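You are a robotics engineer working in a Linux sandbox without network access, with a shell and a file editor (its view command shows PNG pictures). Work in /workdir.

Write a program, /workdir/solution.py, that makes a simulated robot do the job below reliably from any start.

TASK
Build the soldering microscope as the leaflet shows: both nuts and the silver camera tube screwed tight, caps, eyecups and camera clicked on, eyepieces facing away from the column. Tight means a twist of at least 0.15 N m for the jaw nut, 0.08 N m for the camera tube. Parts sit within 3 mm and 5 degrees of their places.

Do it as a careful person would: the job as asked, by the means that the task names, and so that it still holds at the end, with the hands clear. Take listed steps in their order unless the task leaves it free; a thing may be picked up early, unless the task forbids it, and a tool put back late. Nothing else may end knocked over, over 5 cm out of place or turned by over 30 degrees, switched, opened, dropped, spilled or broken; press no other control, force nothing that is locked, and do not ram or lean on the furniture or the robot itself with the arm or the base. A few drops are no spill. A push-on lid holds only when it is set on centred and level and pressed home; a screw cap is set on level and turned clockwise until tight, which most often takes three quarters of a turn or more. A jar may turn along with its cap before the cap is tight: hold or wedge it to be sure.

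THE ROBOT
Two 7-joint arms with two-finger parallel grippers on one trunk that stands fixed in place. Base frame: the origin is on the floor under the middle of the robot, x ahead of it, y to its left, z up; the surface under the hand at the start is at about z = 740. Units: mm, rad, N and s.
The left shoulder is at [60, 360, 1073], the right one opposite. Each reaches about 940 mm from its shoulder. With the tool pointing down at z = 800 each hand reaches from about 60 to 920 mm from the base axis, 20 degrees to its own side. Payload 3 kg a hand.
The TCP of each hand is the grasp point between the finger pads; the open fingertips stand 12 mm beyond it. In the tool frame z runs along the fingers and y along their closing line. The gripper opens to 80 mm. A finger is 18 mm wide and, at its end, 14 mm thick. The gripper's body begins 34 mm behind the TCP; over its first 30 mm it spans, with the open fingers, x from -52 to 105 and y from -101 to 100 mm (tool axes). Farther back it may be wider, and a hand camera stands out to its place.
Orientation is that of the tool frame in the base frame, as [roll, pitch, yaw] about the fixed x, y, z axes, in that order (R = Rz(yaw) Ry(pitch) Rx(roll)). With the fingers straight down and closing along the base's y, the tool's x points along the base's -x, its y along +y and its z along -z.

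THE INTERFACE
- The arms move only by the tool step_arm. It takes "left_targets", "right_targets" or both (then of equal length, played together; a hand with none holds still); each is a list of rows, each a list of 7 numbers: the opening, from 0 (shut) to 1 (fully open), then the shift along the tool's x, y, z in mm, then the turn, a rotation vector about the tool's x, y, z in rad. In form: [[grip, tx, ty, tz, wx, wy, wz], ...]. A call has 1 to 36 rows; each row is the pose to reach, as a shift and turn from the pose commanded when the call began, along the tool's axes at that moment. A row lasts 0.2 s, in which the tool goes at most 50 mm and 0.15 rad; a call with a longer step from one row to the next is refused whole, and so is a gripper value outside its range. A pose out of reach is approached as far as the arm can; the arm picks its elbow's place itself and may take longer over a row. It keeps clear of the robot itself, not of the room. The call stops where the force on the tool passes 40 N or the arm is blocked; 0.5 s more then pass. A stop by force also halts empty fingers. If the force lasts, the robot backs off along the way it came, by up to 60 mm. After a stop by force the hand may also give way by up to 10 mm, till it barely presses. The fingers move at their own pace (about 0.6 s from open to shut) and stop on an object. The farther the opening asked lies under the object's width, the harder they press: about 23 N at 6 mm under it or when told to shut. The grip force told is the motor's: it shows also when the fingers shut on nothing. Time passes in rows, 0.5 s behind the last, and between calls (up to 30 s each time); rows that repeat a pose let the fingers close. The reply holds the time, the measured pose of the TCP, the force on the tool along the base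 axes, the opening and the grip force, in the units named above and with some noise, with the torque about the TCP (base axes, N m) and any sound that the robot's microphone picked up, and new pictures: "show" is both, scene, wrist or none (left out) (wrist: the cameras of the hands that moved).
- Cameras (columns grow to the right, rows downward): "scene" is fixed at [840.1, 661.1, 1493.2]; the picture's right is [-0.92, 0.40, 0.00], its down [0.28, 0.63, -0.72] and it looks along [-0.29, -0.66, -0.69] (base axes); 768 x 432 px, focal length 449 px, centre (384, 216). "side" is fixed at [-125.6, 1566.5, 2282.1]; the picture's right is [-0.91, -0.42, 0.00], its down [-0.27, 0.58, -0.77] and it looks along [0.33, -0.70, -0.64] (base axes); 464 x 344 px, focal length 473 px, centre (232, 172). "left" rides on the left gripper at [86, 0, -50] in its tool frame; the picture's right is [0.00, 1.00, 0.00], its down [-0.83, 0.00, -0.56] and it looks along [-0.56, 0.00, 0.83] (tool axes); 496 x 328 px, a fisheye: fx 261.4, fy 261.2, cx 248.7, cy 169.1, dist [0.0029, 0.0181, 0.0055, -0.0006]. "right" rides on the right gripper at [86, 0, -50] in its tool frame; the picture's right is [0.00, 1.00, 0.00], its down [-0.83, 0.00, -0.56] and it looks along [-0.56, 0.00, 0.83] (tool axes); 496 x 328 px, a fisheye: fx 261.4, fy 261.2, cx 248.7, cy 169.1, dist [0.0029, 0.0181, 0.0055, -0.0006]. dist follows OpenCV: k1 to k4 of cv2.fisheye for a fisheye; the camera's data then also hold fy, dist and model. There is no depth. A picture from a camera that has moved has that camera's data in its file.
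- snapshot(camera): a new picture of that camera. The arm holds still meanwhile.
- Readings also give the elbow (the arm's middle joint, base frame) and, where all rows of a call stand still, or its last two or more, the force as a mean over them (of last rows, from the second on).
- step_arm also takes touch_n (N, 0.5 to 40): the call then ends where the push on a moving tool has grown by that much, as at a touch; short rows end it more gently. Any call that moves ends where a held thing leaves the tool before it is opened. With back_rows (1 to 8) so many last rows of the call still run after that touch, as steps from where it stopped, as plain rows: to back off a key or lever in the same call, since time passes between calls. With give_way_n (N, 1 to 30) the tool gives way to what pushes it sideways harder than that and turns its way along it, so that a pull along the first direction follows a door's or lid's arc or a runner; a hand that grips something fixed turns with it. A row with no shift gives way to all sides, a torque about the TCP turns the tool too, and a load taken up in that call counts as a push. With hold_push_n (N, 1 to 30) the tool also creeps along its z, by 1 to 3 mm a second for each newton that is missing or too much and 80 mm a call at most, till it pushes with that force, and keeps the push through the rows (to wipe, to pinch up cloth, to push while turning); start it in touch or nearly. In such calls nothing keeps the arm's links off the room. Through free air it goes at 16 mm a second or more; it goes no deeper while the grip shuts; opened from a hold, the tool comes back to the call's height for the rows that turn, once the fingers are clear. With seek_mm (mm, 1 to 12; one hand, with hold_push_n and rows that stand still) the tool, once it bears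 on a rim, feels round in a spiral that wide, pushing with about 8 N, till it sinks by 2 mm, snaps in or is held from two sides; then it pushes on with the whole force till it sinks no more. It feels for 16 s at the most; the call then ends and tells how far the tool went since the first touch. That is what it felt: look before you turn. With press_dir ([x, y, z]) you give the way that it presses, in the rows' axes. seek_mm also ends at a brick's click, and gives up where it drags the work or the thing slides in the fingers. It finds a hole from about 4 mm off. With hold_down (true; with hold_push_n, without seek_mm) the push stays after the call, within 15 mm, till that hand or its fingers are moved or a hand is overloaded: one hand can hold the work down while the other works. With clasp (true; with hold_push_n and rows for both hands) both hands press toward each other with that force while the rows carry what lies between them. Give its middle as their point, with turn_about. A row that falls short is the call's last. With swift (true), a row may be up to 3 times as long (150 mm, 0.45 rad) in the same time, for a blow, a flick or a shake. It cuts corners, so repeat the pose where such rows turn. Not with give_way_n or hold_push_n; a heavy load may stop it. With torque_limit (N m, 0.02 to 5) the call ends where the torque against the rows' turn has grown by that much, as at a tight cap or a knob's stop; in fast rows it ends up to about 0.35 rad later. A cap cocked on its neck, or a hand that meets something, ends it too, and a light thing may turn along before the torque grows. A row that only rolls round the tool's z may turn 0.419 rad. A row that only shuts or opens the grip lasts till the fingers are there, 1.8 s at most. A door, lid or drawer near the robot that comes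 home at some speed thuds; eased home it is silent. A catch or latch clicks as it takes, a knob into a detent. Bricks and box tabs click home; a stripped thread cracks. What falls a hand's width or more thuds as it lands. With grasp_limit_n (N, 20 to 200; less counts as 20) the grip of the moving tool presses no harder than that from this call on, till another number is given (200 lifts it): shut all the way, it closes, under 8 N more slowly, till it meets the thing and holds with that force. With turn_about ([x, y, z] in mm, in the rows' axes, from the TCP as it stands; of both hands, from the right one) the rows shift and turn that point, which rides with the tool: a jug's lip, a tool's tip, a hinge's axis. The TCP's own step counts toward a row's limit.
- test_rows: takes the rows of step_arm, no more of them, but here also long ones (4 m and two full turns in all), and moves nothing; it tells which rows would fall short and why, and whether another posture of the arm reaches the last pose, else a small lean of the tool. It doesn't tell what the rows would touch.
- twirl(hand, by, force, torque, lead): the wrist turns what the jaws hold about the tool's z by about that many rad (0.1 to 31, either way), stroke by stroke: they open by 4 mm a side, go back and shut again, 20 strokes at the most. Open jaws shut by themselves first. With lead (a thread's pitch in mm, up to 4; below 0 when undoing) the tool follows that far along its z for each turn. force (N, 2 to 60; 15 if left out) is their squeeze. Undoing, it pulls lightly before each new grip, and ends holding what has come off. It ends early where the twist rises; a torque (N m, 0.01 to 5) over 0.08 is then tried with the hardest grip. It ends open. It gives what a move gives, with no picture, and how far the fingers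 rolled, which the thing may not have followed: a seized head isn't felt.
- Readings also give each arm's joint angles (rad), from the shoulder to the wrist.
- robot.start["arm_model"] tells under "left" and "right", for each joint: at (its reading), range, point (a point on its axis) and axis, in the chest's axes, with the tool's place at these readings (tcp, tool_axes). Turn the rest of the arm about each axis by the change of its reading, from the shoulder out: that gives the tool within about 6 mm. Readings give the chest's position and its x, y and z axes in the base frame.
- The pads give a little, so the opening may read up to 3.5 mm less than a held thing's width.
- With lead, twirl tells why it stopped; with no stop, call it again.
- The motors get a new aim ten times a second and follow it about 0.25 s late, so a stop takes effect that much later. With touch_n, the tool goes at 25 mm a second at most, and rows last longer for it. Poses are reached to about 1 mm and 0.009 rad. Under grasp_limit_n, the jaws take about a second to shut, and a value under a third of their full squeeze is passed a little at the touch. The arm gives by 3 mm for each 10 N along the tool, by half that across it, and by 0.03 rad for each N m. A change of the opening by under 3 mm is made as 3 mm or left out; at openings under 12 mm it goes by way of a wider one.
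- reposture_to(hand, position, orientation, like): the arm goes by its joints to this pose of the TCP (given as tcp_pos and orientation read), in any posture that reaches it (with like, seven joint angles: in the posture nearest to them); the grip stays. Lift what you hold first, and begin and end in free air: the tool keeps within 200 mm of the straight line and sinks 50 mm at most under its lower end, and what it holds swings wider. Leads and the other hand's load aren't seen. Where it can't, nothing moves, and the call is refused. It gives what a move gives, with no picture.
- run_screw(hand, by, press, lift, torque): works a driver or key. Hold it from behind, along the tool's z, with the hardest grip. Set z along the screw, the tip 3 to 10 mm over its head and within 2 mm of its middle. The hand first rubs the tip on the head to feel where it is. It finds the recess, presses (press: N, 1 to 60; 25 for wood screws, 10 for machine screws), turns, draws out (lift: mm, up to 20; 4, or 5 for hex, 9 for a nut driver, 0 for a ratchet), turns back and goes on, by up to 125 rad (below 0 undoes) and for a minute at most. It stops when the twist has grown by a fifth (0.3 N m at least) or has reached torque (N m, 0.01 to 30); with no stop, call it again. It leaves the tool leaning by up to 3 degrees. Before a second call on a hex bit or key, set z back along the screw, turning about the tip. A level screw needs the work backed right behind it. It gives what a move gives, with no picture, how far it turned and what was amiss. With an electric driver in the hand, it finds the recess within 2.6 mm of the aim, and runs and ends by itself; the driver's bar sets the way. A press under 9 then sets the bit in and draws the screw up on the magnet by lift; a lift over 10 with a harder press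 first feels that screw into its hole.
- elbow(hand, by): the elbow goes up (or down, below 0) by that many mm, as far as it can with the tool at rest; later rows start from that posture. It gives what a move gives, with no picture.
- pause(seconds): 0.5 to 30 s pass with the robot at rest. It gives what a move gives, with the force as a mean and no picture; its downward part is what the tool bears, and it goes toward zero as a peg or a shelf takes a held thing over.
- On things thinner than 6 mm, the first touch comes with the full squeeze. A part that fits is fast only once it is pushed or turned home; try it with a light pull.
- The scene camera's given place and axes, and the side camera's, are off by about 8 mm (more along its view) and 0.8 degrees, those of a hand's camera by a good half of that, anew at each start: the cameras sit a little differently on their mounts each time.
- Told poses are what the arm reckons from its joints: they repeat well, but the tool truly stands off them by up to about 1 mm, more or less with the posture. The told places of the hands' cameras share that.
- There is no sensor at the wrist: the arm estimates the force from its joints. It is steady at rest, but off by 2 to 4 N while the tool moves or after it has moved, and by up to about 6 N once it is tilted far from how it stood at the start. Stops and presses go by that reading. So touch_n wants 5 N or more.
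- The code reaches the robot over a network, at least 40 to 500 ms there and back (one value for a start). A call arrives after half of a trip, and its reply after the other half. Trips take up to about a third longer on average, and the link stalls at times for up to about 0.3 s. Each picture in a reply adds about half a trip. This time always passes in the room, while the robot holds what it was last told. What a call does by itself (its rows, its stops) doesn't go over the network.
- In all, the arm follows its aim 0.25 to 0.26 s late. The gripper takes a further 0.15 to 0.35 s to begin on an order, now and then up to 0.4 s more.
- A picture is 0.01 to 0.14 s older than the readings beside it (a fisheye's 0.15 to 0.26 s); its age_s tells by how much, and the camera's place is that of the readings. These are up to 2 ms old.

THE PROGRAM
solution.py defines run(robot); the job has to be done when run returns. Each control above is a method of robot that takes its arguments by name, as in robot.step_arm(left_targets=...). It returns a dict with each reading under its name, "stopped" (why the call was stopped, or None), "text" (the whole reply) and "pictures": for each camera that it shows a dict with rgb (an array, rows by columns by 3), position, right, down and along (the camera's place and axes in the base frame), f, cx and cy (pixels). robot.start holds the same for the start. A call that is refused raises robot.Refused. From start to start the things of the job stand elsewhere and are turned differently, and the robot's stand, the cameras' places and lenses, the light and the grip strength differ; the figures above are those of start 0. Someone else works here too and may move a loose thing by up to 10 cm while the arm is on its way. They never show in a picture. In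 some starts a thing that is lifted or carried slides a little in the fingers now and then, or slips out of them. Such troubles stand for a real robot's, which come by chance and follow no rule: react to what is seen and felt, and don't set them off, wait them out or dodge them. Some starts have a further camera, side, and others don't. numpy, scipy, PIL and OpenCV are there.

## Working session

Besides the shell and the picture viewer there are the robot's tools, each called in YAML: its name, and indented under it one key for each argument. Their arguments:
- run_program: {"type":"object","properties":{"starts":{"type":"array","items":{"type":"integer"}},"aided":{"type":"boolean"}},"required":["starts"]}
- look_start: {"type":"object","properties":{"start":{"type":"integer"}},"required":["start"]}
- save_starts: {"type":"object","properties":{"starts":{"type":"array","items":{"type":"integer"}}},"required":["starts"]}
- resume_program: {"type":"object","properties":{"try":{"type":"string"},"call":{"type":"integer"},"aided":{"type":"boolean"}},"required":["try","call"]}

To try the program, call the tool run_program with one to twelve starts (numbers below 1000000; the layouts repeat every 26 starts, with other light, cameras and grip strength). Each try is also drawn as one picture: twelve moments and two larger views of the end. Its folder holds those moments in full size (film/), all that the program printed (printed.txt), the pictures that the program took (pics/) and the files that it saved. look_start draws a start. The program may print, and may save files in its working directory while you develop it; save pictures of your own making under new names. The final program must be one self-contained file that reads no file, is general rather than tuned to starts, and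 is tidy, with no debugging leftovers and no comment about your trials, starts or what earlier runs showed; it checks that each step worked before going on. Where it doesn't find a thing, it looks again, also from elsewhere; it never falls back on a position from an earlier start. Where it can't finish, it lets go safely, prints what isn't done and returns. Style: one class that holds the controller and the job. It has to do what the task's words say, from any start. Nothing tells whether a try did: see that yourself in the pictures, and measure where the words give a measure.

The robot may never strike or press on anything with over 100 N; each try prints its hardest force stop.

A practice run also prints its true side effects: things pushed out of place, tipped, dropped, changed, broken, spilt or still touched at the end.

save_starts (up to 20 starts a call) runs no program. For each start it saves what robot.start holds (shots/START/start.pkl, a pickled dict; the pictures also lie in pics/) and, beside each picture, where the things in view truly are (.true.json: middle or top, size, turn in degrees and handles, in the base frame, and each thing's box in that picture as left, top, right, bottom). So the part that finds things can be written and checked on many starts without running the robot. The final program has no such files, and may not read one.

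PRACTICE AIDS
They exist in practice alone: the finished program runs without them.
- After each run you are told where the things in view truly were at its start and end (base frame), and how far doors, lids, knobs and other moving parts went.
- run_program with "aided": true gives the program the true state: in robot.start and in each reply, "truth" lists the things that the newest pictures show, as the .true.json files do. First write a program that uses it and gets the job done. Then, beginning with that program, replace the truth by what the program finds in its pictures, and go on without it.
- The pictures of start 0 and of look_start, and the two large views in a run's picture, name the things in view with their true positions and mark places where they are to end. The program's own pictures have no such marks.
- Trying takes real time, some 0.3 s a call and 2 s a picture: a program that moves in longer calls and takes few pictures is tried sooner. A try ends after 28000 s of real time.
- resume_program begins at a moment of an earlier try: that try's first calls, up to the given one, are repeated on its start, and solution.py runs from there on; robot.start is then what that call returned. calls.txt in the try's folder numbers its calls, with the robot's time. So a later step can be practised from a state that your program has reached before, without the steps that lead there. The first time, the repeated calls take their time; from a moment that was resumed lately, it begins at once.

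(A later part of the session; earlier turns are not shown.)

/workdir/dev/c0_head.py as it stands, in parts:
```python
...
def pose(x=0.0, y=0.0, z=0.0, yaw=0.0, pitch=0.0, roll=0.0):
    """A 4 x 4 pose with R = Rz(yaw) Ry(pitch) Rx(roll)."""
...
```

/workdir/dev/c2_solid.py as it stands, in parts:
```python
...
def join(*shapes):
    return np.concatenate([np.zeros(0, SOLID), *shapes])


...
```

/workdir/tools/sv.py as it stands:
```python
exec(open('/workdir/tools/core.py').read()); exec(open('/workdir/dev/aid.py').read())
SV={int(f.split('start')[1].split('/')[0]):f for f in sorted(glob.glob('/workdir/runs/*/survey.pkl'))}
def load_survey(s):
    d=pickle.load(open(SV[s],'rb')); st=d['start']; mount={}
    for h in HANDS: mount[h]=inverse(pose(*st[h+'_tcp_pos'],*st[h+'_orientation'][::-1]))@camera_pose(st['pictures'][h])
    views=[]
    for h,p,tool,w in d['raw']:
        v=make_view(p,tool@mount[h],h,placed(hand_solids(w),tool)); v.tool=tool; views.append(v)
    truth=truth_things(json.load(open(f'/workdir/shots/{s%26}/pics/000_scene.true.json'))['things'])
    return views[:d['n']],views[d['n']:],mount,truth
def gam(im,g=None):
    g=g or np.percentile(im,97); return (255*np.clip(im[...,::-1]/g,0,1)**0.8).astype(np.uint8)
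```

run_program:
  starts: [20,21,23,25,24,13,17,36,1,3]
  aided: true

```text
start 20: the program ran to its end; ended at 3626 s after 1999 calls; force stops 0; side effects: none; picture: runs/031_start20/film.png
truly, at the start (base frame, mm): microscope base middle [547.0, 4.0, 775.0], turned -96.0 degrees; board holder middle [461.0, 255.0, 758.0], turned -85.0 degrees; phone circuit board middle [354.0, 215.0, 754.0], turned -88.0 degrees; holder jaw middle [389.0, 389.0, 745.0], turned -161.0 degrees; holder jaw middle [341.0, 326.0, 745.0], turned -73.0 degrees; square column middle [607.0, 163.0, 845.0], turned -89.0 degrees; height sleeve middle [756.0, 83.0, 775.0], turned -27.0 degrees; focus arm middle [666.0, 339.0, 769.0], turned -145.0 degrees; ring light middle [664.0, -296.0, 758.0], turned -90.0 degrees; objective lens middle [417.0, -286.0, 754.0], turned 63.0 degrees; microscope head middle [589.0, -189.0, 806.0], turned -90.0 degrees; eyepiece middle [475.0, -409.0, 763.0], turned -170.0 degrees; eyepiece middle [363.0, -49.0, 763.0], turned -129.0 degrees; jaw nut middle [343.0, 100.0, 747.0], turned 93.0 degrees; jaw nut middle [429.0, -180.0, 747.0], turned -138.0 degrees; column cap middle [534.0, 144.0, 748.0], turned 61.0 degrees
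truly, at the end (base frame, mm): microscope base middle [547.0, 5.0, 775.0], turned -96.0 degrees; board holder middle [523.0, 8.0, 778.0], turned -97.0 degrees; phone circuit board middle [523.0, 8.0, 780.0], turned -97.0 degrees; holder jaw middle [528.0, 51.0, 785.0], turned 83.0 degrees; holder jaw middle [518.0, -34.0, 785.0], turned -97.0 degrees; square column middle [631.0, -4.0, 860.0], turned -96.0 degrees; height sleeve middle [631.0, -5.0, 845.0], turned -16.0 degrees; focus arm middle [568.0, 3.0, 908.0], turned -96.0 degrees; ring light middle [522.0, 9.0, 886.0], turned 157.0 degrees; objective lens middle [522.0, 10.0, 901.0], turned 127.0 degrees; microscope head middle [510.0, 12.0, 956.0], turned -95.0 degrees; eyepiece middle [546.0, -358.0, 755.0], turned -137.0 degrees; eyepiece middle [467.0, -16.0, 1012.0], turned 147.0 degrees; jaw nut middle [517.0, -39.0, 797.0], turned -32.0 degrees; jaw nut middle [528.0, 54.0, 797.0], turned 179.0 degrees; column cap middle [630.0, -3.0, 956.0], turned -7.0 degrees
Stopped, as a eyepiece is not found. Not done: second eyepiece, first cup, second cup.
 [ 553. -367.]; #1551 TROUBLE a eyepiece is not found; #1586 SEARCH ['eyepiece'] [ 553. -365.]; #1628 SEARCH ['eyepiece'] [ 553. -367.]; #1704 SEARCH ['eyepiece'] [ 553. -366.]; #1746 SEARCH ['eyepiece'] [ 553. -366.]; #1788 TROUBLE a eyepiece is not found; #1788 SEARCH ['eyepiece'] [ 553. -367.]; #1830 SEARCH ['eyepiece'] [ 553. -366.]; #1872 SEARCH ['eyepiece'] [ 553. -366.]; #1914 SEARCH ['eyepiece'] [ 553. -367.]; #1956 SEARCH ['eyepiece'] [ 554. -366.]; #1998 TROUBLE a eyepiece is not found
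calls 1999 clock 3625.9 cpu 305

start 21: the program ran to its end; ended at 1846 s after 923 calls; force stops 0; side effects: none; picture: runs/031_start21/film.png
truly, at the start (base frame, mm): microscope base middle [629.0, -19.0, 775.0], turned -90.0 degrees; board holder middle [562.0, 272.0, 758.0], turned 1.0 degrees; phone circuit board middle [482.0, 167.0, 754.0], turned -94.0 degrees; holder jaw middle [923.0, 326.0, 745.0], turned 10.0 degrees; holder jaw middle [625.0, 403.0, 745.0], turned -44.0 degrees; square column middle [854.0, 117.0, 845.0], turned -99.0 degrees; height sleeve middle [834.0, 32.0, 775.0], turned 29.0 degrees; focus arm middle [708.0, 297.0, 769.0], turned 174.0 degrees; ring light middle [796.0, -343.0, 758.0], turned -94.0 degrees; objective lens middle [572.0, -160.0, 754.0], turned 65.0 degrees; microscope head middle [702.0, -211.0, 806.0], turned -102.0 degrees; eyepiece middle [802.0, -233.0, 763.0], turned 98.0 degrees; eyepiece middle [714.0, -357.0, 763.0], turned -67.0 degrees; jaw nut middle [556.0, 115.0, 747.0], turned -11.0 degrees; jaw nut middle [514.0, -393.0, 747.0], turned -1.0 degrees; column cap middle [588.0, 174.0, 748.0], turned -111.0 degrees
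truly, at the end (base frame, mm): microscope base middle [629.0, -19.0, 775.0], turned -90.0 degrees; board holder middle [604.0, -19.0, 778.0], turned 89.0 degrees; phone circuit board middle [604.0, -19.0, 780.0], turned -91.0 degrees; holder jaw middle [604.0, 23.0, 785.0], turned 89.0 degrees; holder jaw middle [603.0, -62.0, 785.0], turned -91.0 degrees; square column middle [713.0, -19.0, 860.0], turned -90.0 degrees; height sleeve middle [713.0, -19.0, 845.0], turned 118.0 degrees; focus arm middle [650.0, -18.0, 908.0], turned -90.0 degrees; ring light middle [603.0, -18.0, 886.0], turned -46.0 degrees; objective lens middle [603.0, -17.0, 901.0], turned 76.0 degrees; microscope head middle [592.0, -16.0, 956.0], turned -91.0 degrees; eyepiece middle [551.0, -46.0, 1012.0], turned -154.0 degrees; eyepiece middle [551.0, 15.0, 1012.0], turned 9.0 degrees; jaw nut middle [603.0, -66.0, 797.0], turned 64.0 degrees; jaw nut middle [604.0, 28.0, 797.0], turned 5.0 degrees; column cap middle [712.0, -18.0, 956.0], turned -91.0 degrees
#52 SEARCH ['jaw'] [628. 400.]; #152 slid jaw [ 0 -1  2]; #153 slid jaw [-1  2 -4]; #286 SCREWED first nut 3 -2.5; #415 SCREWED second nut 3 -2.5; #457 ASIDE sleeve [557. 380.]; #568 slid ring [-1  1 -3]; #725 SCREWED tube 3 -1.3
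calls 923 clock 1846.0 cpu 237

start 23: the program ran to its end; ended at 1965 s after 927 calls; force stops 0; side effects: none; picture: runs/031_start23/film.png
truly, at the start (base frame, mm): microscope base middle [558.0, 12.0, 775.0], turned -96.0 degrees; board holder middle [527.0, 428.0, 758.0], turned 88.0 degrees; phone circuit board middle [449.0, 191.0, 754.0], turned -100.0 degrees; holder jaw middle [537.0, 279.0, 745.0], turned 28.0 degrees; holder jaw middle [426.0, 310.0, 745.0], turned 36.0 degrees; square column middle [621.0, 191.0, 845.0], turned -86.0 degrees; height sleeve middle [525.0, 161.0, 775.0], turned 75.0 degrees; focus arm middle [845.0, 199.0, 769.0], turned 68.0 degrees; ring light middle [784.0, -38.0, 758.0], turned 56.0 degrees; objective lens middle [618.0, -388.0, 754.0], turned 116.0 degrees; microscope head middle [627.0, -155.0, 806.0], turned -87.0 degrees; eyepiece middle [538.0, -145.0, 763.0], turned 17.0 degrees; eyepiece middle [612.0, -312.0, 763.0], turned -113.0 degrees; jaw nut middle [379.0, -98.0, 747.0], turned -174.0 degrees; jaw nut middle [356.0, 81.0, 747.0], turned 105.0 degrees; column cap middle [620.0, 280.0, 748.0], turned 12.0 degrees
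truly, at the end (base frame, mm): microscope base middle [558.0, 12.0, 775.0], turned -96.0 degrees; board holder middle [533.0, 15.0, 778.0], turned -96.0 degrees; phone circuit board middle [533.0, 14.0, 780.0], turned -96.0 degrees; holder jaw middle [538.0, 57.0, 785.0], turned 84.0 degrees; holder jaw middle [529.0, -28.0, 785.0], turned -95.0 degrees; square column middle [642.0, 4.0, 860.0], turned -96.0 degrees; height sleeve middle [643.0, 4.0, 845.0], turned -110.0 degrees; focus arm middle [579.0, 11.0, 908.0], turned -96.0 degrees; ring light middle [533.0, 15.0, 886.0], turned -162.0 degrees; objective lens middle [533.0, 15.0, 901.0], turned 157.0 degrees; microscope head middle [522.0, 17.0, 956.0], turned -97.0 degrees; eyepiece middle [478.0, -9.0, 1012.0], turned 74.0 degrees; eyepiece middle [485.0, 52.0, 1012.0], turned -50.0 degrees; jaw nut middle [538.0, 61.0, 797.0], turned 150.0 degrees; jaw nut middle [528.0, -32.0, 797.0], turned 35.0 degrees; column cap middle [641.0, 4.0, 956.0], turned -96.0 degrees
 way for the left arm; #165 TROUBLE no clear way for the left arm; #337 SCREWED first nut 3 -2.4; #464 SCREWED second nut 3 -2.5; #536 slid arm [0 1 4]; #670 slid tube [-7 12  0]; #736 SCREWED tube 3 0.3; #790 slid eyepiece [ 3 -3 -4]; #810 slid eyepiece [ 2 -2 -2]; #837 TROUBLE the right hand stopped short: stopped in row 1 (right hand): the held thing left the tool; the commanded pose is now the measured one; #838 SEARCH ['cup'] [ 458. -176.]; #861 slid cup [-2  1 -1]; #891 slid cup [-2  2  0]
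calls 927 clock 1965.2 cpu 271

start 25: the program ran to its end; ended at 1623 s after 792 calls; force stops 0; side effects: none; picture: runs/031_start25/film.png
truly, at the start (base frame, mm): microscope base middle [560.0, -3.0, 775.0], turned -84.0 degrees; board holder middle [457.0, 264.0, 758.0], turned -91.0 degrees; phone circuit board middle [343.0, 186.0, 754.0], turned -122.0 degrees; holder jaw middle [334.0, 274.0, 745.0], turned 150.0 degrees; holder jaw middle [442.0, 390.0, 745.0], turned 128.0 degrees; square column middle [681.0, 164.0, 845.0], turned -84.0 degrees; height sleeve middle [688.0, 310.0, 775.0], turned 64.0 degrees; focus arm middle [567.0, 421.0, 769.0], turned -162.0 degrees; ring light middle [504.0, -391.0, 758.0], turned -5.0 degrees; objective lens middle [652.0, -290.0, 754.0], turned -177.0 degrees; microscope head middle [493.0, -188.0, 806.0], turned -95.0 degrees; eyepiece middle [394.0, -61.0, 763.0], turned 10.0 degrees; eyepiece middle [574.0, -357.0, 763.0], turned -145.0 degrees; jaw nut middle [372.0, 390.0, 747.0], turned -176.0 degrees; jaw nut middle [375.0, 72.0, 747.0], turned -101.0 degrees; column cap middle [519.0, 137.0, 748.0], turned 79.0 degrees
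truly, at the end (base frame, mm): microscope base middle [560.0, -3.0, 775.0], turned -84.0 degrees; board holder middle [535.0, -5.0, 778.0], turned 95.0 degrees; phone circuit board middle [535.0, -5.0, 780.0], turned -85.0 degrees; holder jaw middle [539.0, -48.0, 785.0], turned -84.0 degrees; holder jaw middle [531.0, 37.0, 785.0], turned 95.0 degrees; square column middle [644.0, 7.0, 860.0], turned -174.0 degrees; height sleeve middle [644.0, 7.0, 845.0], turned -139.0 degrees; focus arm middle [581.0, 1.0, 908.0], turned -84.0 degrees; ring light middle [534.0, -4.0, 886.0], turned 30.0 degrees; objective lens middle [534.0, -2.0, 901.0], turned -150.0 degrees; microscope head middle [521.0, -3.0, 956.0], turned -84.0 degrees; eyepiece middle [394.0, -61.0, 763.0], turned 10.0 degrees; eyepiece middle [532.0, -296.0, 763.0], turned -139.0 degrees; jaw nut middle [531.0, 42.0, 797.0], turned 116.0 degrees; jaw nut middle [540.0, -52.0, 797.0], turned -22.0 degrees; column cap middle [642.0, 7.0, 956.0], turned -174.0 degrees
Stopped, as no clear way for the right arm. Not done: first eyepiece, second eyepiece, first cup, second cup.
aw'] [439. 393.]; #103 slid board [-2  1  0]; #158 slid jaw [-2  1  2]; #300 SCREWED first nut 3 -2.5; #429 SCREWED second nut 3 -2.5; #718 SCREWED tube 3 -1.3; #756 slid camera [ 1 -1 -1]; #781 TROUBLE the eyepiece is not where it was; #783 SEARCH ['eyepiece'] [ 574. -357.]; #791 TROUBLE no clear way for the right arm; #791 TROUBLE no clear way for the right arm; #791 TROUBLE no clear way for the right arm; #791 TROUBLE no clear way for the right arm; #791 TROUBLE no clear way for the right arm
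calls 792 clock 1622.6 cpu 279

start 24: the program ran to its end; ended at 1970 s after 969 calls; force stops 0; side effects: none; picture: runs/031_start24/film.png
truly, at the start (base frame, mm): microscope base middle [716.0, 47.0, 775.0], turned 87.0 degrees; board holder middle [625.0, 240.0, 758.0], turned -71.0 degrees; phone circuit board middle [495.0, 186.0, 754.0], turned -110.0 degrees; holder jaw middle [480.0, 272.0, 745.0], turned -75.0 degrees; holder jaw middle [497.0, 408.0, 745.0], turned 17.0 degrees; square column middle [748.0, 221.0, 845.0], turned -91.0 degrees; height sleeve middle [835.0, 179.0, 775.0], turned 48.0 degrees; focus arm middle [864.0, 379.0, 769.0], turned 148.0 degrees; ring light middle [820.0, -252.0, 758.0], turned 96.0 degrees; objective lens middle [593.0, -224.0, 754.0], turned -128.0 degrees; microscope head middle [709.0, -116.0, 806.0], turned -86.0 degrees; eyepiece middle [577.0, -125.0, 763.0], turned -61.0 degrees; eyepiece middle [496.0, 88.0, 763.0], turned 47.0 degrees; jaw nut middle [607.0, -73.0, 747.0], turned -150.0 degrees; jaw nut middle [515.0, -152.0, 747.0], turned 97.0 degrees; column cap middle [528.0, -3.0, 748.0], turned -73.0 degrees
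truly, at the end (base frame, mm): microscope base middle [716.0, 47.0, 775.0], turned 87.0 degrees; board holder middle [741.0, 46.0, 778.0], turned 87.0 degrees; phone circuit board middle [740.0, 45.0, 780.0], turned -93.0 degrees; holder jaw middle [743.0, 88.0, 785.0], turned 86.0 degrees; holder jaw middle [738.0, 2.0, 785.0], turned -94.0 degrees; square column middle [632.0, 50.0, 860.0], turned -93.0 degrees; height sleeve middle [632.0, 50.0, 845.0], turned -118.0 degrees; focus arm middle [695.0, 47.0, 908.0], turned 87.0 degrees; ring light middle [741.0, 45.0, 886.0], turned 80.0 degrees; objective lens middle [741.0, 45.0, 901.0], turned -146.0 degrees; microscope head middle [753.0, 44.0, 956.0], turned 89.0 degrees; eyepiece middle [793.0, 13.0, 1012.0], turned 180.0 degrees; eyepiece middle [794.0, 74.0, 1012.0], turned -65.0 degrees; jaw nut middle [738.0, -1.0, 797.0], turned -29.0 degrees; jaw nut middle [743.0, 93.0, 797.0], turned 65.0 degrees; column cap middle [633.0, 50.0, 956.0], turned -3.0 degrees
#48 SEARCH ['jaw'] [501. 409.]; #57 SEARCH ['jaw'] [481. 268.]; #303 SCREWED first nut 3 -2.9; #443 SCREWED second nut 3 0.3; #464 not in: column; #470 slid column [ 0  0 -2]; #491 ASIDE sleeve [567. 275.]; #756 SCREWED tube 3 -1.3; #919 ASIDE cup [ 567. -175.]; #948 slid cup [ 0  1 -4]
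calls 969 clock 1970.2 cpu 280

start 13: the program ran to its end; ended at 5575 s after 2626 calls; force stops 0; side effects: none; picture: runs/031_start13/film.png
truly, at the start (base frame, mm): microscope base middle [641.0, -34.0, 775.0], turned -84.0 degrees; board holder middle [684.0, 326.0, 758.0], turned 145.0 degrees; phone circuit board middle [511.0, 115.0, 754.0], turned -78.0 degrees; holder jaw middle [611.0, 140.0, 745.0], turned -145.0 degrees; holder jaw middle [518.0, 327.0, 745.0], turned -106.0 degrees; square column middle [851.0, 61.0, 845.0], turned -111.0 degrees; height sleeve middle [579.0, -176.0, 775.0], turned 51.0 degrees; focus arm middle [847.0, 271.0, 769.0], turned 177.0 degrees; ring light middle [713.0, -437.0, 758.0], turned -72.0 degrees; objective lens middle [519.0, -315.0, 754.0], turned -62.0 degrees; microscope head middle [749.0, -267.0, 806.0], turned -68.0 degrees; eyepiece middle [875.0, -60.0, 763.0], turned -69.0 degrees; eyepiece middle [588.0, -326.0, 763.0], turned -171.0 degrees; jaw nut middle [513.0, -202.0, 747.0], turned -119.0 degrees; jaw nut middle [680.0, -173.0, 747.0], turned -110.0 degrees; column cap middle [496.0, 205.0, 748.0], turned -141.0 degrees
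truly, at the end (base frame, mm): microscope base middle [641.0, -34.0, 775.0], turned -84.0 degrees; board holder middle [616.0, -37.0, 778.0], turned 95.0 degrees; phone circuit board middle [616.0, -37.0, 780.0], turned -85.0 degrees; holder jaw middle [613.0, 5.0, 785.0], turned 95.0 degrees; holder jaw middle [620.0, -81.0, 785.0], turned -85.0 degrees; square column middle [725.0, -26.0, 860.0], turned -84.0 degrees; height sleeve middle [726.0, -26.0, 845.0], turned 54.0 degrees; focus arm middle [662.0, -33.0, 908.0], turned -84.0 degrees; ring light middle [616.0, -37.0, 886.0], turned -70.0 degrees; objective lens middle [616.0, -38.0, 901.0], turned -41.0 degrees; microscope head middle [604.0, -39.0, 956.0], turned -87.0 degrees; eyepiece middle [562.0, -11.0, 1012.0], turned -136.0 degrees; eyepiece middle [565.0, -73.0, 1012.0], turned -68.0 degrees; jaw nut middle [621.0, -84.0, 797.0], turned -82.0 degrees; jaw nut middle [612.0, 10.0, 797.0], turned -92.0 degrees; column cap middle [724.0, -26.0, 956.0], turned -175.0 degrees
Stopped, as a cup is not found. Not done: first cup, second cup.
H ['eyepiece'] [875. -60.]; #88 ASIDE eyepiece [577. 245.]; #191 slid jaw [-2  1 -1]; #327 SCREWED first nut 3 -2.5; #457 SCREWED second nut 3 -2.9; #551 slid cap [ 1 -1  2]; #580 slid ring [0 1 0]; #743 SCREWED tube 3 -1.3; #888 slid cup [-12  10 -12]; #907 TROUBLE it has not stayed in its place; #907 SEARCH ['cup'] [555. -75.]; #1233 TROUBLE a cup is not found; #1585 TROUBLE a cup is not found; #1933 TROUBLE a cup is not found; #2278 TROUBLE a cup is not found; #2625 TROUBLE a cup is not found
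calls 2626 clock 5574.8 cpu 332

start 17: the program ran to its end; ended at 3643 s after 1942 calls; force stops 1, the hardest at 40 N; side effects: none; picture: runs/031_start17/film.png
truly, at the start (base frame, mm): microscope base middle [499.0, 35.0, 775.0], turned -90.0 degrees; board holder middle [357.0, 349.0, 758.0], turned 21.0 degrees; phone circuit board middle [292.0, 168.0, 754.0], turned -91.0 degrees; holder jaw middle [325.0, 80.0, 745.0], turned -123.0 degrees; holder jaw middle [775.0, 244.0, 745.0], turned -150.0 degrees; square column middle [564.0, 234.0, 845.0], turned -79.0 degrees; height sleeve middle [751.0, 177.0, 775.0], turned 117.0 degrees; focus arm middle [525.0, 396.0, 769.0], turned -177.0 degrees; ring light middle [483.0, -359.0, 758.0], turned -126.0 degrees; objective lens middle [245.0, -205.0, 754.0], turned -43.0 degrees; microscope head middle [565.0, -147.0, 806.0], turned -76.0 degrees; eyepiece middle [520.0, -268.0, 763.0], turned 123.0 degrees; eyepiece middle [278.0, -78.0, 763.0], turned 44.0 degrees; jaw nut middle [263.0, 16.0, 747.0], turned 177.0 degrees; jaw nut middle [427.0, 214.0, 747.0], turned -19.0 degrees; column cap middle [372.0, -99.0, 748.0], turned -125.0 degrees
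truly, at the end (base frame, mm): microscope base middle [499.0, 35.0, 775.0], turned -90.0 degrees; board holder middle [474.0, 36.0, 778.0], turned -90.0 degrees; phone circuit board middle [474.0, 36.0, 780.0], turned -90.0 degrees; holder jaw middle [474.0, -7.0, 785.0], turned -90.0 degrees; holder jaw middle [474.0, 79.0, 785.0], turned 90.0 degrees; square column middle [659.0, -28.0, 757.0], turned -171.0 degrees; height sleeve middle [656.0, -11.0, 758.0], turned -171.0 degrees; focus arm middle [514.0, 36.0, 829.0], turned -90.0 degrees; ring light middle [483.0, -359.0, 758.0], turned -126.0 degrees; objective lens middle [245.0, -205.0, 754.0], turned -43.0 degrees; microscope head middle [565.0, -147.0, 806.0], turned -76.0 degrees; eyepiece middle [520.0, -268.0, 763.0], turned 123.0 degrees; eyepiece middle [278.0, -78.0, 763.0], turned 44.0 degrees; jaw nut middle [474.0, 83.0, 797.0], turned 136.0 degrees; jaw nut middle [474.0, -11.0, 797.0], turned -96.0 degrees; column cap middle [372.0, -99.0, 748.0], turned -125.0 degrees
Stopped, as a arm is not found. Not done: arm, cap, ring, lens, head, tube, camera, first eyepiece, second eyepiece, first cup, second cup.
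]; #541 TROUBLE the left hand stopped short: stopped in row 2 (left hand): the held thing left the tool; the commanded pose is now the measured one; #542 SEARCH ['arm'] [528. 333.]; #565 slid arm [ 0  0 -4]; #569 not in: arm; #573 heard: thud | stops so far: 1,; #575 slid arm [ 0  0 -4]; #588 TROUBLE it has not stayed in its place; #588 SEARCH ['arm'] [585.  36.]; #910 TROUBLE a arm is not found; #1251 TROUBLE a arm is not found; #1598 TROUBLE a arm is not found; #1941 TROUBLE a arm is not found
calls 1942 clock 3643.3 cpu 320

start 36: the program ran to its end; ended at 5686 s after 2651 calls; force stops 0; side effects: none; picture: runs/031_start36/film.png
truly, at the start (base frame, mm): microscope base middle [697.0, -65.0, 775.0], turned -94.0 degrees; board holder middle [627.0, 145.0, 758.0], turned -77.0 degrees; phone circuit board middle [498.0, 117.0, 754.0], turned -92.0 degrees; holder jaw middle [520.0, 192.0, 745.0], turned -115.0 degrees; holder jaw middle [546.0, 332.0, 745.0], turned 69.0 degrees; square column middle [779.0, 111.0, 845.0], turned -108.0 degrees; height sleeve middle [852.0, 288.0, 775.0], turned 130.0 degrees; focus arm middle [730.0, 260.0, 769.0], turned -179.0 degrees; ring light middle [832.0, -348.0, 758.0], turned -170.0 degrees; objective lens middle [486.0, -355.0, 754.0], turned -99.0 degrees; microscope head middle [689.0, -276.0, 806.0], turned -106.0 degrees; eyepiece middle [527.0, -84.0, 763.0], turned -30.0 degrees; eyepiece middle [703.0, -383.0, 763.0], turned 160.0 degrees; jaw nut middle [462.0, -45.0, 747.0], turned -97.0 degrees; jaw nut middle [519.0, 48.0, 747.0], turned 33.0 degrees; column cap middle [853.0, 196.0, 748.0], turned -126.0 degrees
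truly, at the end (base frame, mm): microscope base middle [697.0, -65.0, 775.0], turned -94.0 degrees; board holder middle [672.0, -64.0, 778.0], turned 86.0 degrees; phone circuit board middle [672.0, -63.0, 780.0], turned -94.0 degrees; holder jaw middle [675.0, -22.0, 785.0], turned 86.0 degrees; holder jaw middle [669.0, -107.0, 785.0], turned -94.0 degrees; square column middle [781.0, -70.0, 860.0], turned -94.0 degrees; height sleeve middle [781.0, -70.0, 845.0], turned 156.0 degrees; focus arm middle [718.0, -65.0, 908.0], turned -94.0 degrees; ring light middle [672.0, -62.0, 886.0], turned -164.0 degrees; objective lens middle [670.0, -62.0, 901.0], turned -71.0 degrees; microscope head middle [659.0, -61.0, 956.0], turned -95.0 degrees; eyepiece middle [621.0, -27.0, 1012.0], turned -179.0 degrees; eyepiece middle [616.0, -89.0, 1012.0], turned -125.0 degrees; jaw nut middle [675.0, -17.0, 797.0], turned -110.0 degrees; jaw nut middle [669.0, -111.0, 797.0], turned -86.0 degrees; column cap middle [780.0, -69.0, 956.0], turned -94.0 degrees
Stopped, as a cup is not found. Not done: first cup, second cup.
 0]; #660 slid cap [ 4 -4  1]; #865 SCREWED tube 3 -2.9; #958 slid eyepiece [ 3 -2 -4]; #969 TROUBLE no clear way for the right arm; #1010 slid cup [ -9   9 -16]; #1023 heard: thud; #1029 TROUBLE it has not stayed in its place; #1029 SEARCH ['cup'] [606. -87.]; #1344 TROUBLE a cup is not found; #1684 TROUBLE a cup is not found; #1824 SEARCH ['cup'] [968. 448.]; #1996 TROUBLE a cup is not found; #2335 TROUBLE a cup is not found; #2370 SEARCH ['cup'] [ 990. -467.]; #2650 TROUBLE a cup is not found
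calls 2651 clock 5686.1 cpu 358

start 1: the program ran to its end; ended at 1649 s after 839 calls; force stops 13, the hardest at 56 N; side effects: ms camera is still touched; picture: runs/031_start1/film.png
truly, at the start (base frame, mm): microscope base middle [629.0, 16.0, 775.0], turned -95.0 degrees; board holder middle [501.0, 372.0, 758.0], turned 93.0 degrees; phone circuit board middle [432.0, 167.0, 754.0], turned -71.0 degrees; holder jaw middle [357.0, 193.0, 745.0], turned -81.0 degrees; holder jaw middle [431.0, 348.0, 745.0], turned -166.0 degrees; square column middle [670.0, 190.0, 845.0], turned -120.0 degrees; height sleeve middle [409.0, 70.0, 775.0], turned 124.0 degrees; focus arm middle [690.0, 344.0, 769.0], turned 164.0 degrees; ring light middle [709.0, -304.0, 758.0], turned -169.0 degrees; objective lens middle [580.0, -311.0, 754.0], turned -43.0 degrees; microscope head middle [617.0, -159.0, 806.0], turned -101.0 degrees; eyepiece middle [750.0, -370.0, 763.0], turned -3.0 degrees; eyepiece middle [397.0, -346.0, 763.0], turned 25.0 degrees; jaw nut middle [489.0, -131.0, 747.0], turned 101.0 degrees; jaw nut middle [555.0, 202.0, 747.0], turned 98.0 degrees; column cap middle [418.0, -177.0, 748.0], turned 43.0 degrees
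truly, at the end (base frame, mm): microscope base middle [629.0, 16.0, 775.0], turned -95.0 degrees; board holder middle [604.0, 19.0, 778.0], turned 84.0 degrees; phone circuit board middle [604.0, 19.0, 780.0], turned -96.0 degrees; holder jaw middle [609.0, 61.0, 785.0], turned 84.0 degrees; holder jaw middle [599.0, -24.0, 785.0], turned -96.0 degrees; square column middle [713.0, 8.0, 860.0], turned -95.0 degrees; height sleeve middle [713.0, 8.0, 845.0], turned -61.0 degrees; focus arm middle [650.0, 14.0, 908.0], turned -95.0 degrees; ring light middle [603.0, 18.0, 887.0], turned -133.0 degrees; objective lens middle [602.0, 19.0, 902.0], turned 17.0 degrees; microscope head middle [581.0, -424.0, 803.0], turned -142.0 degrees; eyepiece middle [750.0, -370.0, 763.0], turned -3.0 degrees; eyepiece middle [397.0, -346.0, 763.0], turned 25.0 degrees; jaw nut middle [609.0, 65.0, 797.0], turned 144.0 degrees; jaw nut middle [599.0, -28.0, 797.0], turned 78.0 degrees; column cap middle [712.0, 8.0, 956.0], turned 84.0 degrees
Stopped, as the right arm was stopped: stopped (right hand): the force on the tool passed its limit at 40 N (the readings are from after the stop); the commanded pose is now the measured one. Not done: camera, first eyepiece, second eyepiece, first cup, second cup.
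Traceback (most recent call last):
  File "solution.py", line 2108, in guarded
    try: f()
         ~^^
  File "solution.py", line 2012, in build
    self.persist(self.rest)
    ~~~~~~~~~~~~^^^^^^^^^^^
  File "solution.py", line 2074, in new
    r=old(self,*a,**k)
  File "solution.py", line 1964, in persist
    self.recover()
    ~~~~~~~~~~~~^^
  File "solution.py", line 1958, in recover
    self.set_down(thing.origin)
    ~~~~~~~~~~~~~^^^^^^^^^^^^^^
  File "solution.py", line 2074, in new
    r=old(self,*a,**k)
  File "solution.py", line 1719, in set_down
    self.reach_for(stance)
    ~~~~~~~~~~~~~~^^^^^^^^
  File "solution.py", line 1267, in reach_for
    self.travel(hand, stance.high, stance.q)
    ~~~~~~~~~~~^^^^^^^^^^^^^^^^^^^^^^^^^^^^^
  File "solution.py", line 1253, in travel
    self.swing(hand, leg, T if leg is q else arm_links(arm, leg)[2][0])
    ~~~~~~~~~~^^^^^^^^^^^^^^^^^^^^^^^^^^^^^^^^^^^^^^^^^^^^^^^^^^^^^^^^^
  File "solution.py", line 1241, in swing
    raise RuntimeError(f"the {hand} arm was stopped: {reply['stopped']}")
RuntimeError: the right arm was stopped: stopped (right hand): the force on the tool passed its limit at 43 N (the readings are from after the stop); the commanded pose is now the measured one
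top); the commanded pose is now the measured one; #837 ASIDE camera [ 563. -437.]; #838 TROUBLE the right arm was stopped: stopped (right hand): the force on the tool passed its limit at 43 N (the readings are from after the stop); the commanded pose is now the measured one; #838 ASIDE camera [ 563. -437.]; #839 TROUBLE the right arm was stopped: stopped (right hand): the force on the tool passed its limit at 43 N (the readings are from after the stop); the commanded pose is now the measured one
calls 839 clock 1648.5 cpu 198

start 3: the program ran to its end; ended at 4998 s after 2901 calls; force stops 0; side effects: none; picture: runs/031_start3/film.png
truly, at the start (base frame, mm): microscope base middle [641.0, -67.0, 775.0], turned -87.0 degrees; board holder middle [518.0, 223.0, 758.0], turned 173.0 degrees; phone circuit board middle [510.0, 99.0, 754.0], turned -99.0 degrees; holder jaw middle [549.0, 347.0, 745.0], turned 169.0 degrees; holder jaw middle [491.0, 389.0, 745.0], turned -162.0 degrees; square column middle [765.0, 84.0, 845.0], turned -109.0 degrees; height sleeve middle [601.0, 86.0, 775.0], turned 135.0 degrees; focus arm middle [710.0, 274.0, 769.0], turned 90.0 degrees; ring light middle [762.0, -419.0, 758.0], turned 115.0 degrees; objective lens middle [596.0, -394.0, 754.0], turned 175.0 degrees; microscope head middle [698.0, -227.0, 806.0], turned -90.0 degrees; eyepiece middle [517.0, -210.0, 763.0], turned 98.0 degrees; eyepiece middle [678.0, -315.0, 763.0], turned 25.0 degrees; jaw nut middle [466.0, -42.0, 747.0], turned -81.0 degrees; jaw nut middle [417.0, -9.0, 747.0], turned 15.0 degrees; column cap middle [433.0, 61.0, 748.0], turned -100.0 degrees
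truly, at the end (base frame, mm): microscope base middle [641.0, -67.0, 775.0], turned -87.0 degrees; board holder middle [616.0, -69.0, 778.0], turned 92.0 degrees; phone circuit board middle [617.0, -68.0, 780.0], turned -88.0 degrees; holder jaw middle [618.0, -111.0, 785.0], turned -88.0 degrees; holder jaw middle [615.0, -26.0, 785.0], turned 91.0 degrees; square column middle [725.0, -63.0, 860.0], turned -87.0 degrees; height sleeve middle [725.0, -63.0, 845.0], turned -71.0 degrees; focus arm middle [662.0, -65.0, 908.0], turned -87.0 degrees; ring light middle [616.0, -66.0, 886.0], turned 153.0 degrees; objective lens middle [616.0, -66.0, 901.0], turned -178.0 degrees; microscope head middle [605.0, -62.0, 956.0], turned -109.0 degrees; eyepiece middle [556.0, -78.0, 1012.0], turned 116.0 degrees; eyepiece middle [576.0, -19.0, 1012.0], turned 91.0 degrees; jaw nut middle [618.0, -116.0, 797.0], turned 164.0 degrees; jaw nut middle [615.0, -22.0, 797.0], turned -9.0 degrees; column cap middle [724.0, -62.0, 956.0], turned -178.0 degrees
Stopped, as a cup is not found. Not done: second cup.
t nut 3 -2.6; #540 TROUBLE the nut is not where it was; #540 SEARCH ['nut'] [417.  -9.]; #673 SCREWED second nut 3 -2.5; #962 SCREWED tube 3 -1.7; #1081 slid eyepiece [ 2 -2 -3]; #1108 slid cup [0 6 2]; #1131 slid cup [ -8   8 -15]; #1150 heard: thud; #1156 TROUBLE it has not stayed in its place; #1156 SEARCH ['cup'] [551. -36.]; #1484 TROUBLE a cup is not found; #1839 TROUBLE a cup is not found; #2190 TROUBLE a cup is not found; #2544 TROUBLE a cup is not found; #2900 TROUBLE a cup is not found
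calls 2901 clock 4997.6 cpu 373
```

```bash
cd /workdir; for s in 20 17 1 23 36 3; do echo "== $s"; python - <<E
import re
s=open('runs/031_start$s/brief.txt').read().replace('; the commanded pose is now the measured one','').replace('(the readings are from after the stop)','')
it=[x for x in s.split('; #') if 'SCREWED' not in x]; out=[]
for x in it:
    if out and x.split(' ',1)[1][:25]==out[-1].split(' ',1)[1][:25]: continue
    out.append(x[:130])
    if 'is not found' in x: break
print('; '.join(out)[:1500])
E
done
```

```text
== 20
#51 SEARCH ['jaw'] [386. 388.]; 145 TROUBLE the jaw is not where it was; 147 SEARCH ['jaw'] [386. 389.]; 156 SEARCH ['jaw'] [431. 361.]; 180 TROUBLE the left hand stopped short: stopped in row 1 (left hand): the held thing left the tool; 181 SEARCH ['jaw'] [431. 361.]; 210 slid jaw [-4  4  4]; 499 slid column [0 6 0]; 636 heard: thud | stopped (right h; 636 TROUBLE the right arm was stopped: stopped (right hand): the held thing left the tool; 636 SEARCH ['lens'] [ 497. -156.]; 867 slid eyepiece [ 1 -1 -3]; 888 heard: thud | stopped (right h; 888 TROUBLE the right arm was stopped: stopped (right hand): the held thing left the tool; 888 SEARCH ['eyepiece'] [ 516. -298.]; 931 SEARCH ['eyepiece'] [ 553. -367.]; 973 SEARCH ['eyepiece'] [ 554. -366.]; 1015 SEARCH ['eyepiece'] [ 553. -366.]; 1100 TROUBLE a eyepiece is not found
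== 17
#51 SEARCH ['lens', 'jaw'] [ 245. -205.]; 66 SEARCH ['jaw'] [771. 242.]; 166 slid jaw [-2  3 -4]; 231 TROUBLE the left hand stopped short: stopped in row 1 (left hand): the force on the tool passed its limit at 40 N ; 466 slid column [-1  1  0]; 476 not in: column; 493 slid column [-1 -1 -1]; 541 TROUBLE the left hand stopped short: stopped in row 2 (left hand): the held thing left the tool; 542 SEARCH ['arm'] [528. 333.]; 565 slid arm [ 0  0 -4]; 569 not in: arm; 573 heard: thud | stops so far: 1,; 575 slid arm [ 0  0 -4]; 588 TROUBLE it has not stayed in its place; 588 SEARCH ['arm'] [585.  36.]; 910 TROUBLE a arm is not found
== 1
#51 SEARCH ['jaw'] [427. 347.]; 67 SEARCH ['jaw'] [358. 190.]; 111 slid board [-2  1  0]; 188 TROUBLE the nut is not where it was; 190 SEARCH ['nut'] [555. 202.]; 573 slid cap [0 2 1]; 595 slid ring [-1  1  0]; 805 not in: camera; 827 TROUBLE it does not go on; 827 ASIDE camera [ 563. -437.]; 829 TROUBLE the right arm was stopped: stopped (right hand): the force on the tool passed its limit at 50 N ; 829 ASIDE camera [ 563. -437.]; 830 TROUBLE the right arm was stopped: stopped (right hand): the force on the tool passed its limit at 44 N ; 830 ASIDE camera [ 563. -437.]; 831 TROUBLE the right arm was stopped: stopped (right hand): the force on the tool passed its limit at 43 N ; 831 ASIDE camera [ 563. -437.]; 832 TROUBLE the right arm was stopped: stopped (right hand): the force on the tool passed its limit at 56 N ; 832 ASIDE camera [ 563. -437.]; 833 TROUBLE the right arm was stopped: stopped (right hand): the force on the tool passed its limit at 40 N ; 833 ASIDE camera [ 563. -437.]; 834 TROUBLE the right arm was stopped: stopped (right hand): the force on the tool passed its limit at 40 N ; 834 ASIDE camera [ 563. -437.]; 835 TROUBLE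 the right arm was stopped: stopped (right hand): the force on the tool passed its limit at 43 N ; 835 ASIDE camera [ 563. -437.]; 836 TROUBLE the right arm was stopped: stopped (right hand): the force on the tool passed its limit at 43 N ; 836 ASIDE camera [ 563. -437.]; 837 TROUBLE the right arm was stopped: stopped (right hand): the force
== 23
#51 SEARCH ['jaw'] [429. 312.]; 101 ASIDE sleeve [560. 380.]; 165 TROUBLE no clear way for the left arm; 536 slid arm [0 1 4]; 670 slid tube [-7 12  0]; 790 slid eyepiece [ 3 -3 -4]; 810 slid eyepiece [ 2 -2 -2]; 837 TROUBLE the right hand stopped short: stopped in row 1 (right hand): the held thing left the tool; 838 SEARCH ['cup'] [ 458. -176.]; 861 slid cup [-2  1 -1]; 891 slid cup [-2  2  0]
== 36
#48 SEARCH ['jaw'] [547. 336.]; 149 slid jaw [0 0 3]; 442 slid nut [ 2 -2  1]; 447 slid nut [-2  1 -1]; 569 slid column [-2 -1  1]; 574 slid column [ 2 -1  0]; 660 slid cap [ 4 -4  1]; 958 slid eyepiece [ 3 -2 -4]; 969 TROUBLE no clear way for the right arm; 1010 slid cup [ -9   9 -16]; 1023 heard: thud; 1029 TROUBLE it has not stayed in its place; 1029 SEARCH ['cup'] [606. -87.]; 1344 TROUBLE a cup is not found
== 3
#50 SEARCH ['jaw'] [487. 388.]; 58 SEARCH ['jaw'] [545. 349.]; 101 ASIDE sleeve [480. 215.]; 540 TROUBLE the nut is not where it was; 540 SEARCH ['nut'] [417.  -9.]; 1081 slid eyepiece [ 2 -2 -3]; 1108 slid cup [0 6 2]; 1131 slid cup [ -8   8 -15]; 1150 heard: thud; 1156 TROUBLE it has not stayed in its place; 1156 SEARCH ['cup'] [551. -36.]; 1484 TROUBLE a cup is not found
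```

```bash
cd /workdir; cat tools/rec.py tools/held.py | cut -c1-260
```

```text
exec(open('/workdir/tools/sv.py').read())
from PIL import Image
class Run:
    def __init__(s,n):
        s.d=glob.glob(f'/workdir/runs/{n}*')[0]; s.R=pickle.load(open(s.d+'/rec.pkl','rb'))
        s.files=sorted(f for f in glob.glob(s.d+'/pics/*.png'))
    def view(s,d):
        v=SimpleNamespace(**d); f=d.get('file')
        if f is None:
            if not hasattr(s,'J'): s.J=[(f,json.load(open(f[:-3]+'json'))) for f in s.files if f[-8:-4] in('left','ight')]
            fs=sorted((x for x in s.J if v.hand in x[0]),key=lambda x:np.linalg.norm(np.array(x[1]['position'])-apply(v.tool,[86,0,-50]))+100*np.linalg.norm(np.array(x[1]['right'])-v.tool[:3,1]))
            f=fs[0][0]
            if 'key' in d: f=min((x[0] for x in fs[:4]),key=lambda f:abs(cv2.GaussianBlur(np.array(Image.open(f).convert('RGB'),np.float32),(0,0),0.6)[::37,::41].sum()-d['key']))
        v.image=cv2.GaussianBlur(np.array(Image.open(f).convert('RGB'),np.float32),(0,0),0.6); v.file=f; return v
    def show(s,i,half=60,sc=3,which=None,raw=False,centre=None):
        r=s.R[i]; out=[]
        for k,d in enumerate(r['views']):
            if which is not None and k not in [w%len(r['views']) for w in which]: continue
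            v=s.view(d); S=placed(r['shape'],r['T']); c=S['T'][:,:3,3].mean(0) if centre is None else apply(r['T'],centre)
            if raw: out.append(overlay(v,None,None,c,half,sc,label=f'{i} raw'))
            out.append(overlay(v,S,r['scene'],c,half,sc,label=f"{i} {r['who']} {r['kind']} {r['support']:.2f}"))
        return out
exec(open('/workdir/tools/sv.py').read())
NAME={'holder':('board holder',[0,0,17.75]),'board':('phone circuit board',[0,0,2]),'jaw':('holder jaw',[4.2,0,5]),'nut':('jaw nut',[0,0,7]),'column':('square column',[0,0,100]),'sleeve':('height sleeve',[0,0,35]),'arm':('focus arm',[-62.5,0,29]),'cap':('colum
for n in sys.argv[1:]:
  for d in sorted(glob.glob(f'/workdir/runs/{n}*')):
    TR=pickle.load(open(d+'/truth.pkl','rb')); out=[]; last=None
    for c,truth,things,tools in TR:
        truth=truth['things'] if isinstance(truth,dict) else truth
        for k,T,h,ih in things:
            if h and k in NAME:
                P=tools[h]@ih; p=apply(P,NAME[k][1]); ts=[t for t in truth if t['name']==NAME[k][0]]
                if ts:
                    t=min(ts,key=lambda t:np.linalg.norm(t['centre']-p)); e=(t['centre']-p)
                    if np.linalg.norm(e)>2.6 or t['tilt']>2 and k!='eyepiece':
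                        s=f"{k} {(e@tools[h][:3,:3]).round().astype(int)} t{t['tilt']}/{angle_between(P[:3,2],UP)/DEG:.0f}"
                        if last is None or last[0]!=k or np.linalg.norm(e-last[1])>1.8 or c-last[2]>12: out.append(f'#{c} '+s)
                        last=(k,e,c)
    print(d.split('/')[-1],'; '.join(out)[:900])
```

```bash
cd /workdir; cat > tools/tr.sh <<'E'
#!/bin/bash
# tr.sh run from to : trace between call numbers
awk -v a=$2 -v b=$3 '/^  #[0-9]+ /{n=substr($1,2)+0} n>=a&&n<=b' runs/$1/trace.txt | sed -e 's/  */ /g' -e 's/ t=[0-9.]*//' -e 's/step_ //' -e "s/\['show'\]/L/" -e 's/\[\] //' -e 's/ err \[.*//' -e 's/stops so far.*//' -e 's/the commanded pose.*//' | cut -c1-${4:-170}
E
chmod +x tools/tr.sh; tools/tr.sh 031_start17 538 579; python tools/held.py 031_start17
```

```text
 #538 l ['touch_n'] p=[528.3 333.7 793.4] F=[0.2 0.6 0.6] Tz=0.05 w=50.2 g=0.0 
 #539 l p=[528.3 333.8 793.4] F=[0.6 0.8 0.6] Tz=0.01 w=39.9 g=28.7 
 #540 l p=[528.5 333.3 808.6] F=[ 0.4 0. -4.3] Tz=-0.1 w=39.9 g=29.2 
 #541 l p=[527.9 333.3 863.9] F=[ 0. -2.2 -0.8] Tz=-0.19 w=29.9 g=0.1 
* TROUBLE the left hand stopped short: stopped in row 2 (left hand): the held thing left the tool; 
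 #542 l p=[528. 333.3 863.8] F=[-0.1 -2.4 -0.5] Tz=-0.22 w=49.9 g=0.1 
* SEARCH ['arm'] [528. 333.]
 #543 repos l p=[520.6 353.3 853.5] F=[ 0.9 -1.9 0.9] Tz=0.07 w=49.9 g=0.1 
 #544 l L p=[520.6 353.2 853.5] F=[ 0.8 -1.9 0.9] Tz=0.09 w=49.9 g=0.0 
 #545 repos l p=[547.1 333.3 854. ] F=[1.5 2.4 1.2] Tz=0.0 w=49.9 g=0.0 
 #546 l L p=[547.3 333.4 854.2] F=[1.7 2.1 1.4] Tz=0.03 w=49.9 g=0.0 
 #547 repos l p=[485.2 337.5 847.4] F=[-0.1 -0.8 0. ] Tz=-0.04 w=49.9 g=0.0 
 #548 l L p=[485.3 337.4 847.2] F=[ 0. -0.9 -0.1] Tz=-0.04 w=49.9 g=0.1 
 #549 repos l p=[516.9 315.9 853.6] F=[0.6 0.4 0.8] Tz=-0.21 w=49.9 g=0.1 
 #550 l L p=[516.7 315.9 853.7] F=[0.7 0.4 1. ] Tz=-0.16 w=49.9 g=0.0 
 cand arm 536,330:0.55/0.00 439,508:0.30/0.00 617,498:0.22/0.00
* pick arm [535.6 329.59 740.01] left 0 [ 0. 0. 53.] 0.0 0.1 1.6
 #551 repos l p=[535.6 329.8 862.6] F=[-0.9 -1.4 0.1] Tz=-0.03 w=49.9 g=0.0 
 #552 l L p=[535.5 329.8 862.8] F=[-0.6 -1.4 0.2] Tz=-0.01 w=49.9 g=0.0 
 [150] pick arm sup 0.57 seen 303 move [ 0.28 -0.82 0.11 -0. -0. 0.13]
 #553 l L p=[535.8 328.9 818.2] F=[-0.8 -0.8 0.2] Tz=0.13 w=49.9 g=0.0 
 [151] pick arm sup 0.53 seen 436 move [ 0.11 0.06 -0.01 -0. -0. -0.06]
 [152] pick arm sup 0.55 seen 740 move [-0.05 -0.02 0. -0. -0. 0.02]
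 #554 l ['touch_n'] p=[535.7 328.9 793.6] F=[-0.4 0.5 1.1] Tz=-0.14 w=49.9 g=0.1 
 #555 l p=[535.8 328.9 793.1] F=[-1.2 0.1 1.1] Tz=-0.05 w=39.9 g=23.5 
 #556 l p=[535.7 329.1 807.8] F=[-0.3 0.8 -4.4] Tz=-0.04 w=39.9 g=23.6 
 #557 l p=[535.4 329. 862.6] F=[-0.2 1.1 -5.2] Tz=-0.16 w=39.9 g=23.6 
 #558 l L p=[535.5 328.8 863. ] F=[-0.7 1.1 -5.1] Tz=-0.16 w=39.9 g=23.2 
 [153] gauge arm sup 0.46 seen 499 move [ 0.03 0.46 -0.03 0.08 -0.21 -0.06]
 [154] gauge arm sup 0.46 seen 499 move [ 0.11 0.46 -0.1 0.08 -0.25 -0.06]
 [155] gauge arm sup 0.46 seen 499 move [ 0.11 0.46 -0.11 0.08 -0.25 -0.06]
 #559 repos l p=[535. 329. 899.3] F=[ 0.1 -0.4 -2.4] Tz=-0.07 w=39.9 g=23.7 
 #560 repos l p=[ 583.7 36.3 1061.1] F=[ 0.2 0.6 -3.6] Tz=-0.2 w=39.9 g=23.6 
 #561 l L p=[ 583.7 36.6 1061. ] F=[ 0.4 0.6 -3.5] Tz=-0.19 w=39.9 g=23.0 
 #562 l L p=[ 643.5 92.3 1060.5] F=[ 1.1 -0.9 -3.7] Tz=-0.16 w=39.9 g=23.6 
 #563 l L p=[ 643.7 -18. 1061.7] F=[-0.2 -0.4 -3.8] Tz=-0.05 w=39.9 g=23.3 
 #564 l p=[ 583.4 37.1 1061.7] F=[ 0.1 -0.7 -3.6] Tz=-0.01 w=39.9 g=23.3 
 [156] gauge arm sup 0.44 seen 1518 move [ 0.04 0.23 -0.07 0. -0.23 0.02]
 [157] gauge arm sup 0.44 seen 1516 move [ 0.1 0.23 -0.19 0. -0.25 0.02]
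 [158] gauge arm sup 0.44 seen 1516 move [ 0.1 0.23 -0.19 0. -0.25 0.02]
 [159] locate_work column sup 0.26 seen 37 move [ 0.75 -0.05 -0.16 -0.02 -0.1 0.05]
 [160] insert column sup 0.26 seen 37 move [ 0.01 -0.06 -0.03 -0.01 -0.02 0.02]
 #565 l L p=[ 584.2 35.9 1023.6] F=[ 0.1 0. -3. ] Tz=-0.03 w=39.9 g=28.9 
 [161] gauge arm sup 0.37 seen 471 move [ 0.09 0.03 0.27 -0.03 -4.34 0.05]
 [162] gauge arm sup 0.42 seen 464 move [ 0.53 0.07 0.45 -0.01 -5.14 0.03]
 [163] gauge arm sup 0.42 seen 464 move [ 0.54 0.07 0.45 -0.01 -5.17 0.03]
 #566 l p=[ 584.6 36.4 1014.7] F=[ 0. -0.8 -0.8] Tz=0.07 w=39.8 g=28.8 
 #567 l ['touch_n'] p=[ 585. 36.3 1014.8] F=[ 0.2 -1.1 -1.4] Tz=0.06 w=39.9 g=28.9 
 #568 l ['hold_push_n', 'press_dir', 'seek_mm'] p=[ 581.5 36.2 1003.6] F=[-1.2 -1.3 -0.9] Tz=0.1 w=39.9 g=29.2 the left tool went since the first touch: [-3.4, -0.3, -11.
 #569 l p=[ 581.5 36.3 1003.6] F=[-1.2 -1.1 -2.1] Tz=0.09 w=39.9 g=28.9 
* inserted False [-2.82 0.07 72.17 -0.09 0.06 -0.01] []
 #570 l p=[ 581.4 35.9 1019.2] F=[-0.4 -0.9 -7.2] Tz=-0.23 w=39.9 g=28.5 
 #571 l p=[ 581.8 36. 1062.2] F=[-0.2 0.3 -3.7] Tz=-0.15 w=39.9 g=28.8 
 #572 l L p=[ 581.7 36.1 1062.2] F=[-0.9 0.2 -3.7] Tz=-0.17 w=39.9 g=29.0 
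 #573 l L p=[ 641.8 -18.7 1061.8] F=[ 0.4 0.4 -3.1] Tz=-0.08 w=39.9 g=28.9 heard: thud | 
 #574 l L p=[ 641.5 92. 1061.9] F=[-0.5 -1.3 -1.9] Tz=-0.12 w=39.9 g=28.4 
 #575 l p=[ 581.9 36. 1061.7] F=[ 0.4 0. -4.2] Tz=-0.17 w=39.9 g=29.2 
 [164] gauge arm sup 0.40 seen 1393 move [ 0.22 0.06 0.36 -0.02 -4.04 -0.07]
 [165] gauge arm sup 0.41 seen 1393 move [ 0.59 0.07 0.77 -0.03 -4.21 -0.08]
 [166] gauge arm sup 0.41 seen 1393 move [ 0.59 0.07 0.77 -0.03 -4.22 -0.08]
 [167] locate_work column sup 0.07 seen 33 move [-0.37 1.37 -0.13 0.01 0. -0.01]
 [168] insert column sup 0.02 seen 32 move [ 0.03 0.01 -0. -0. -0. 0. ]
 #576 l L p=[ 584.8 36.1 1023.9] F=[ 1. -0.8 -3.3] Tz=0.02 w=39.9 g=28.6 
 [169] gauge arm sup 0.39 seen 474 move [ 0.12 0.03 0.13 -0.05 -0.18 -0.08]
 [170] gauge arm sup 0.38 seen 471 move [ 0.3 0.02 0.53 -0.06 0.07 -0.07]
 [171] gauge arm sup 0.38 seen 471 move [ 0.31 0.02 0.54 -0.05 0.07 -0.07]
 #577 l p=[ 585.2 35.9 1015.2] F=[ 0.8 -0.9 -1.9] Tz=0.01 w=39.9 g=29.3 
 #578 l ['touch_n'] p=[ 584.8 36. 1003.3] F=[-0.3 0.5 -1.2] Tz=0.13 w=39.9 g=28.6 
 #579 l ['touch_n'] p=[584.8 35.5 939.2] F=[ 1.3 0.9 -2.3] Tz=0.15 w=39.9 g=29.0 
031_start17 #469 column [ 1  0 -2] t0/0; #479 column [-2  0 -2] t2/0; #494 column [ 2 -1 -3] t1/1; #565 arm [-1  0  6] t5/0
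```

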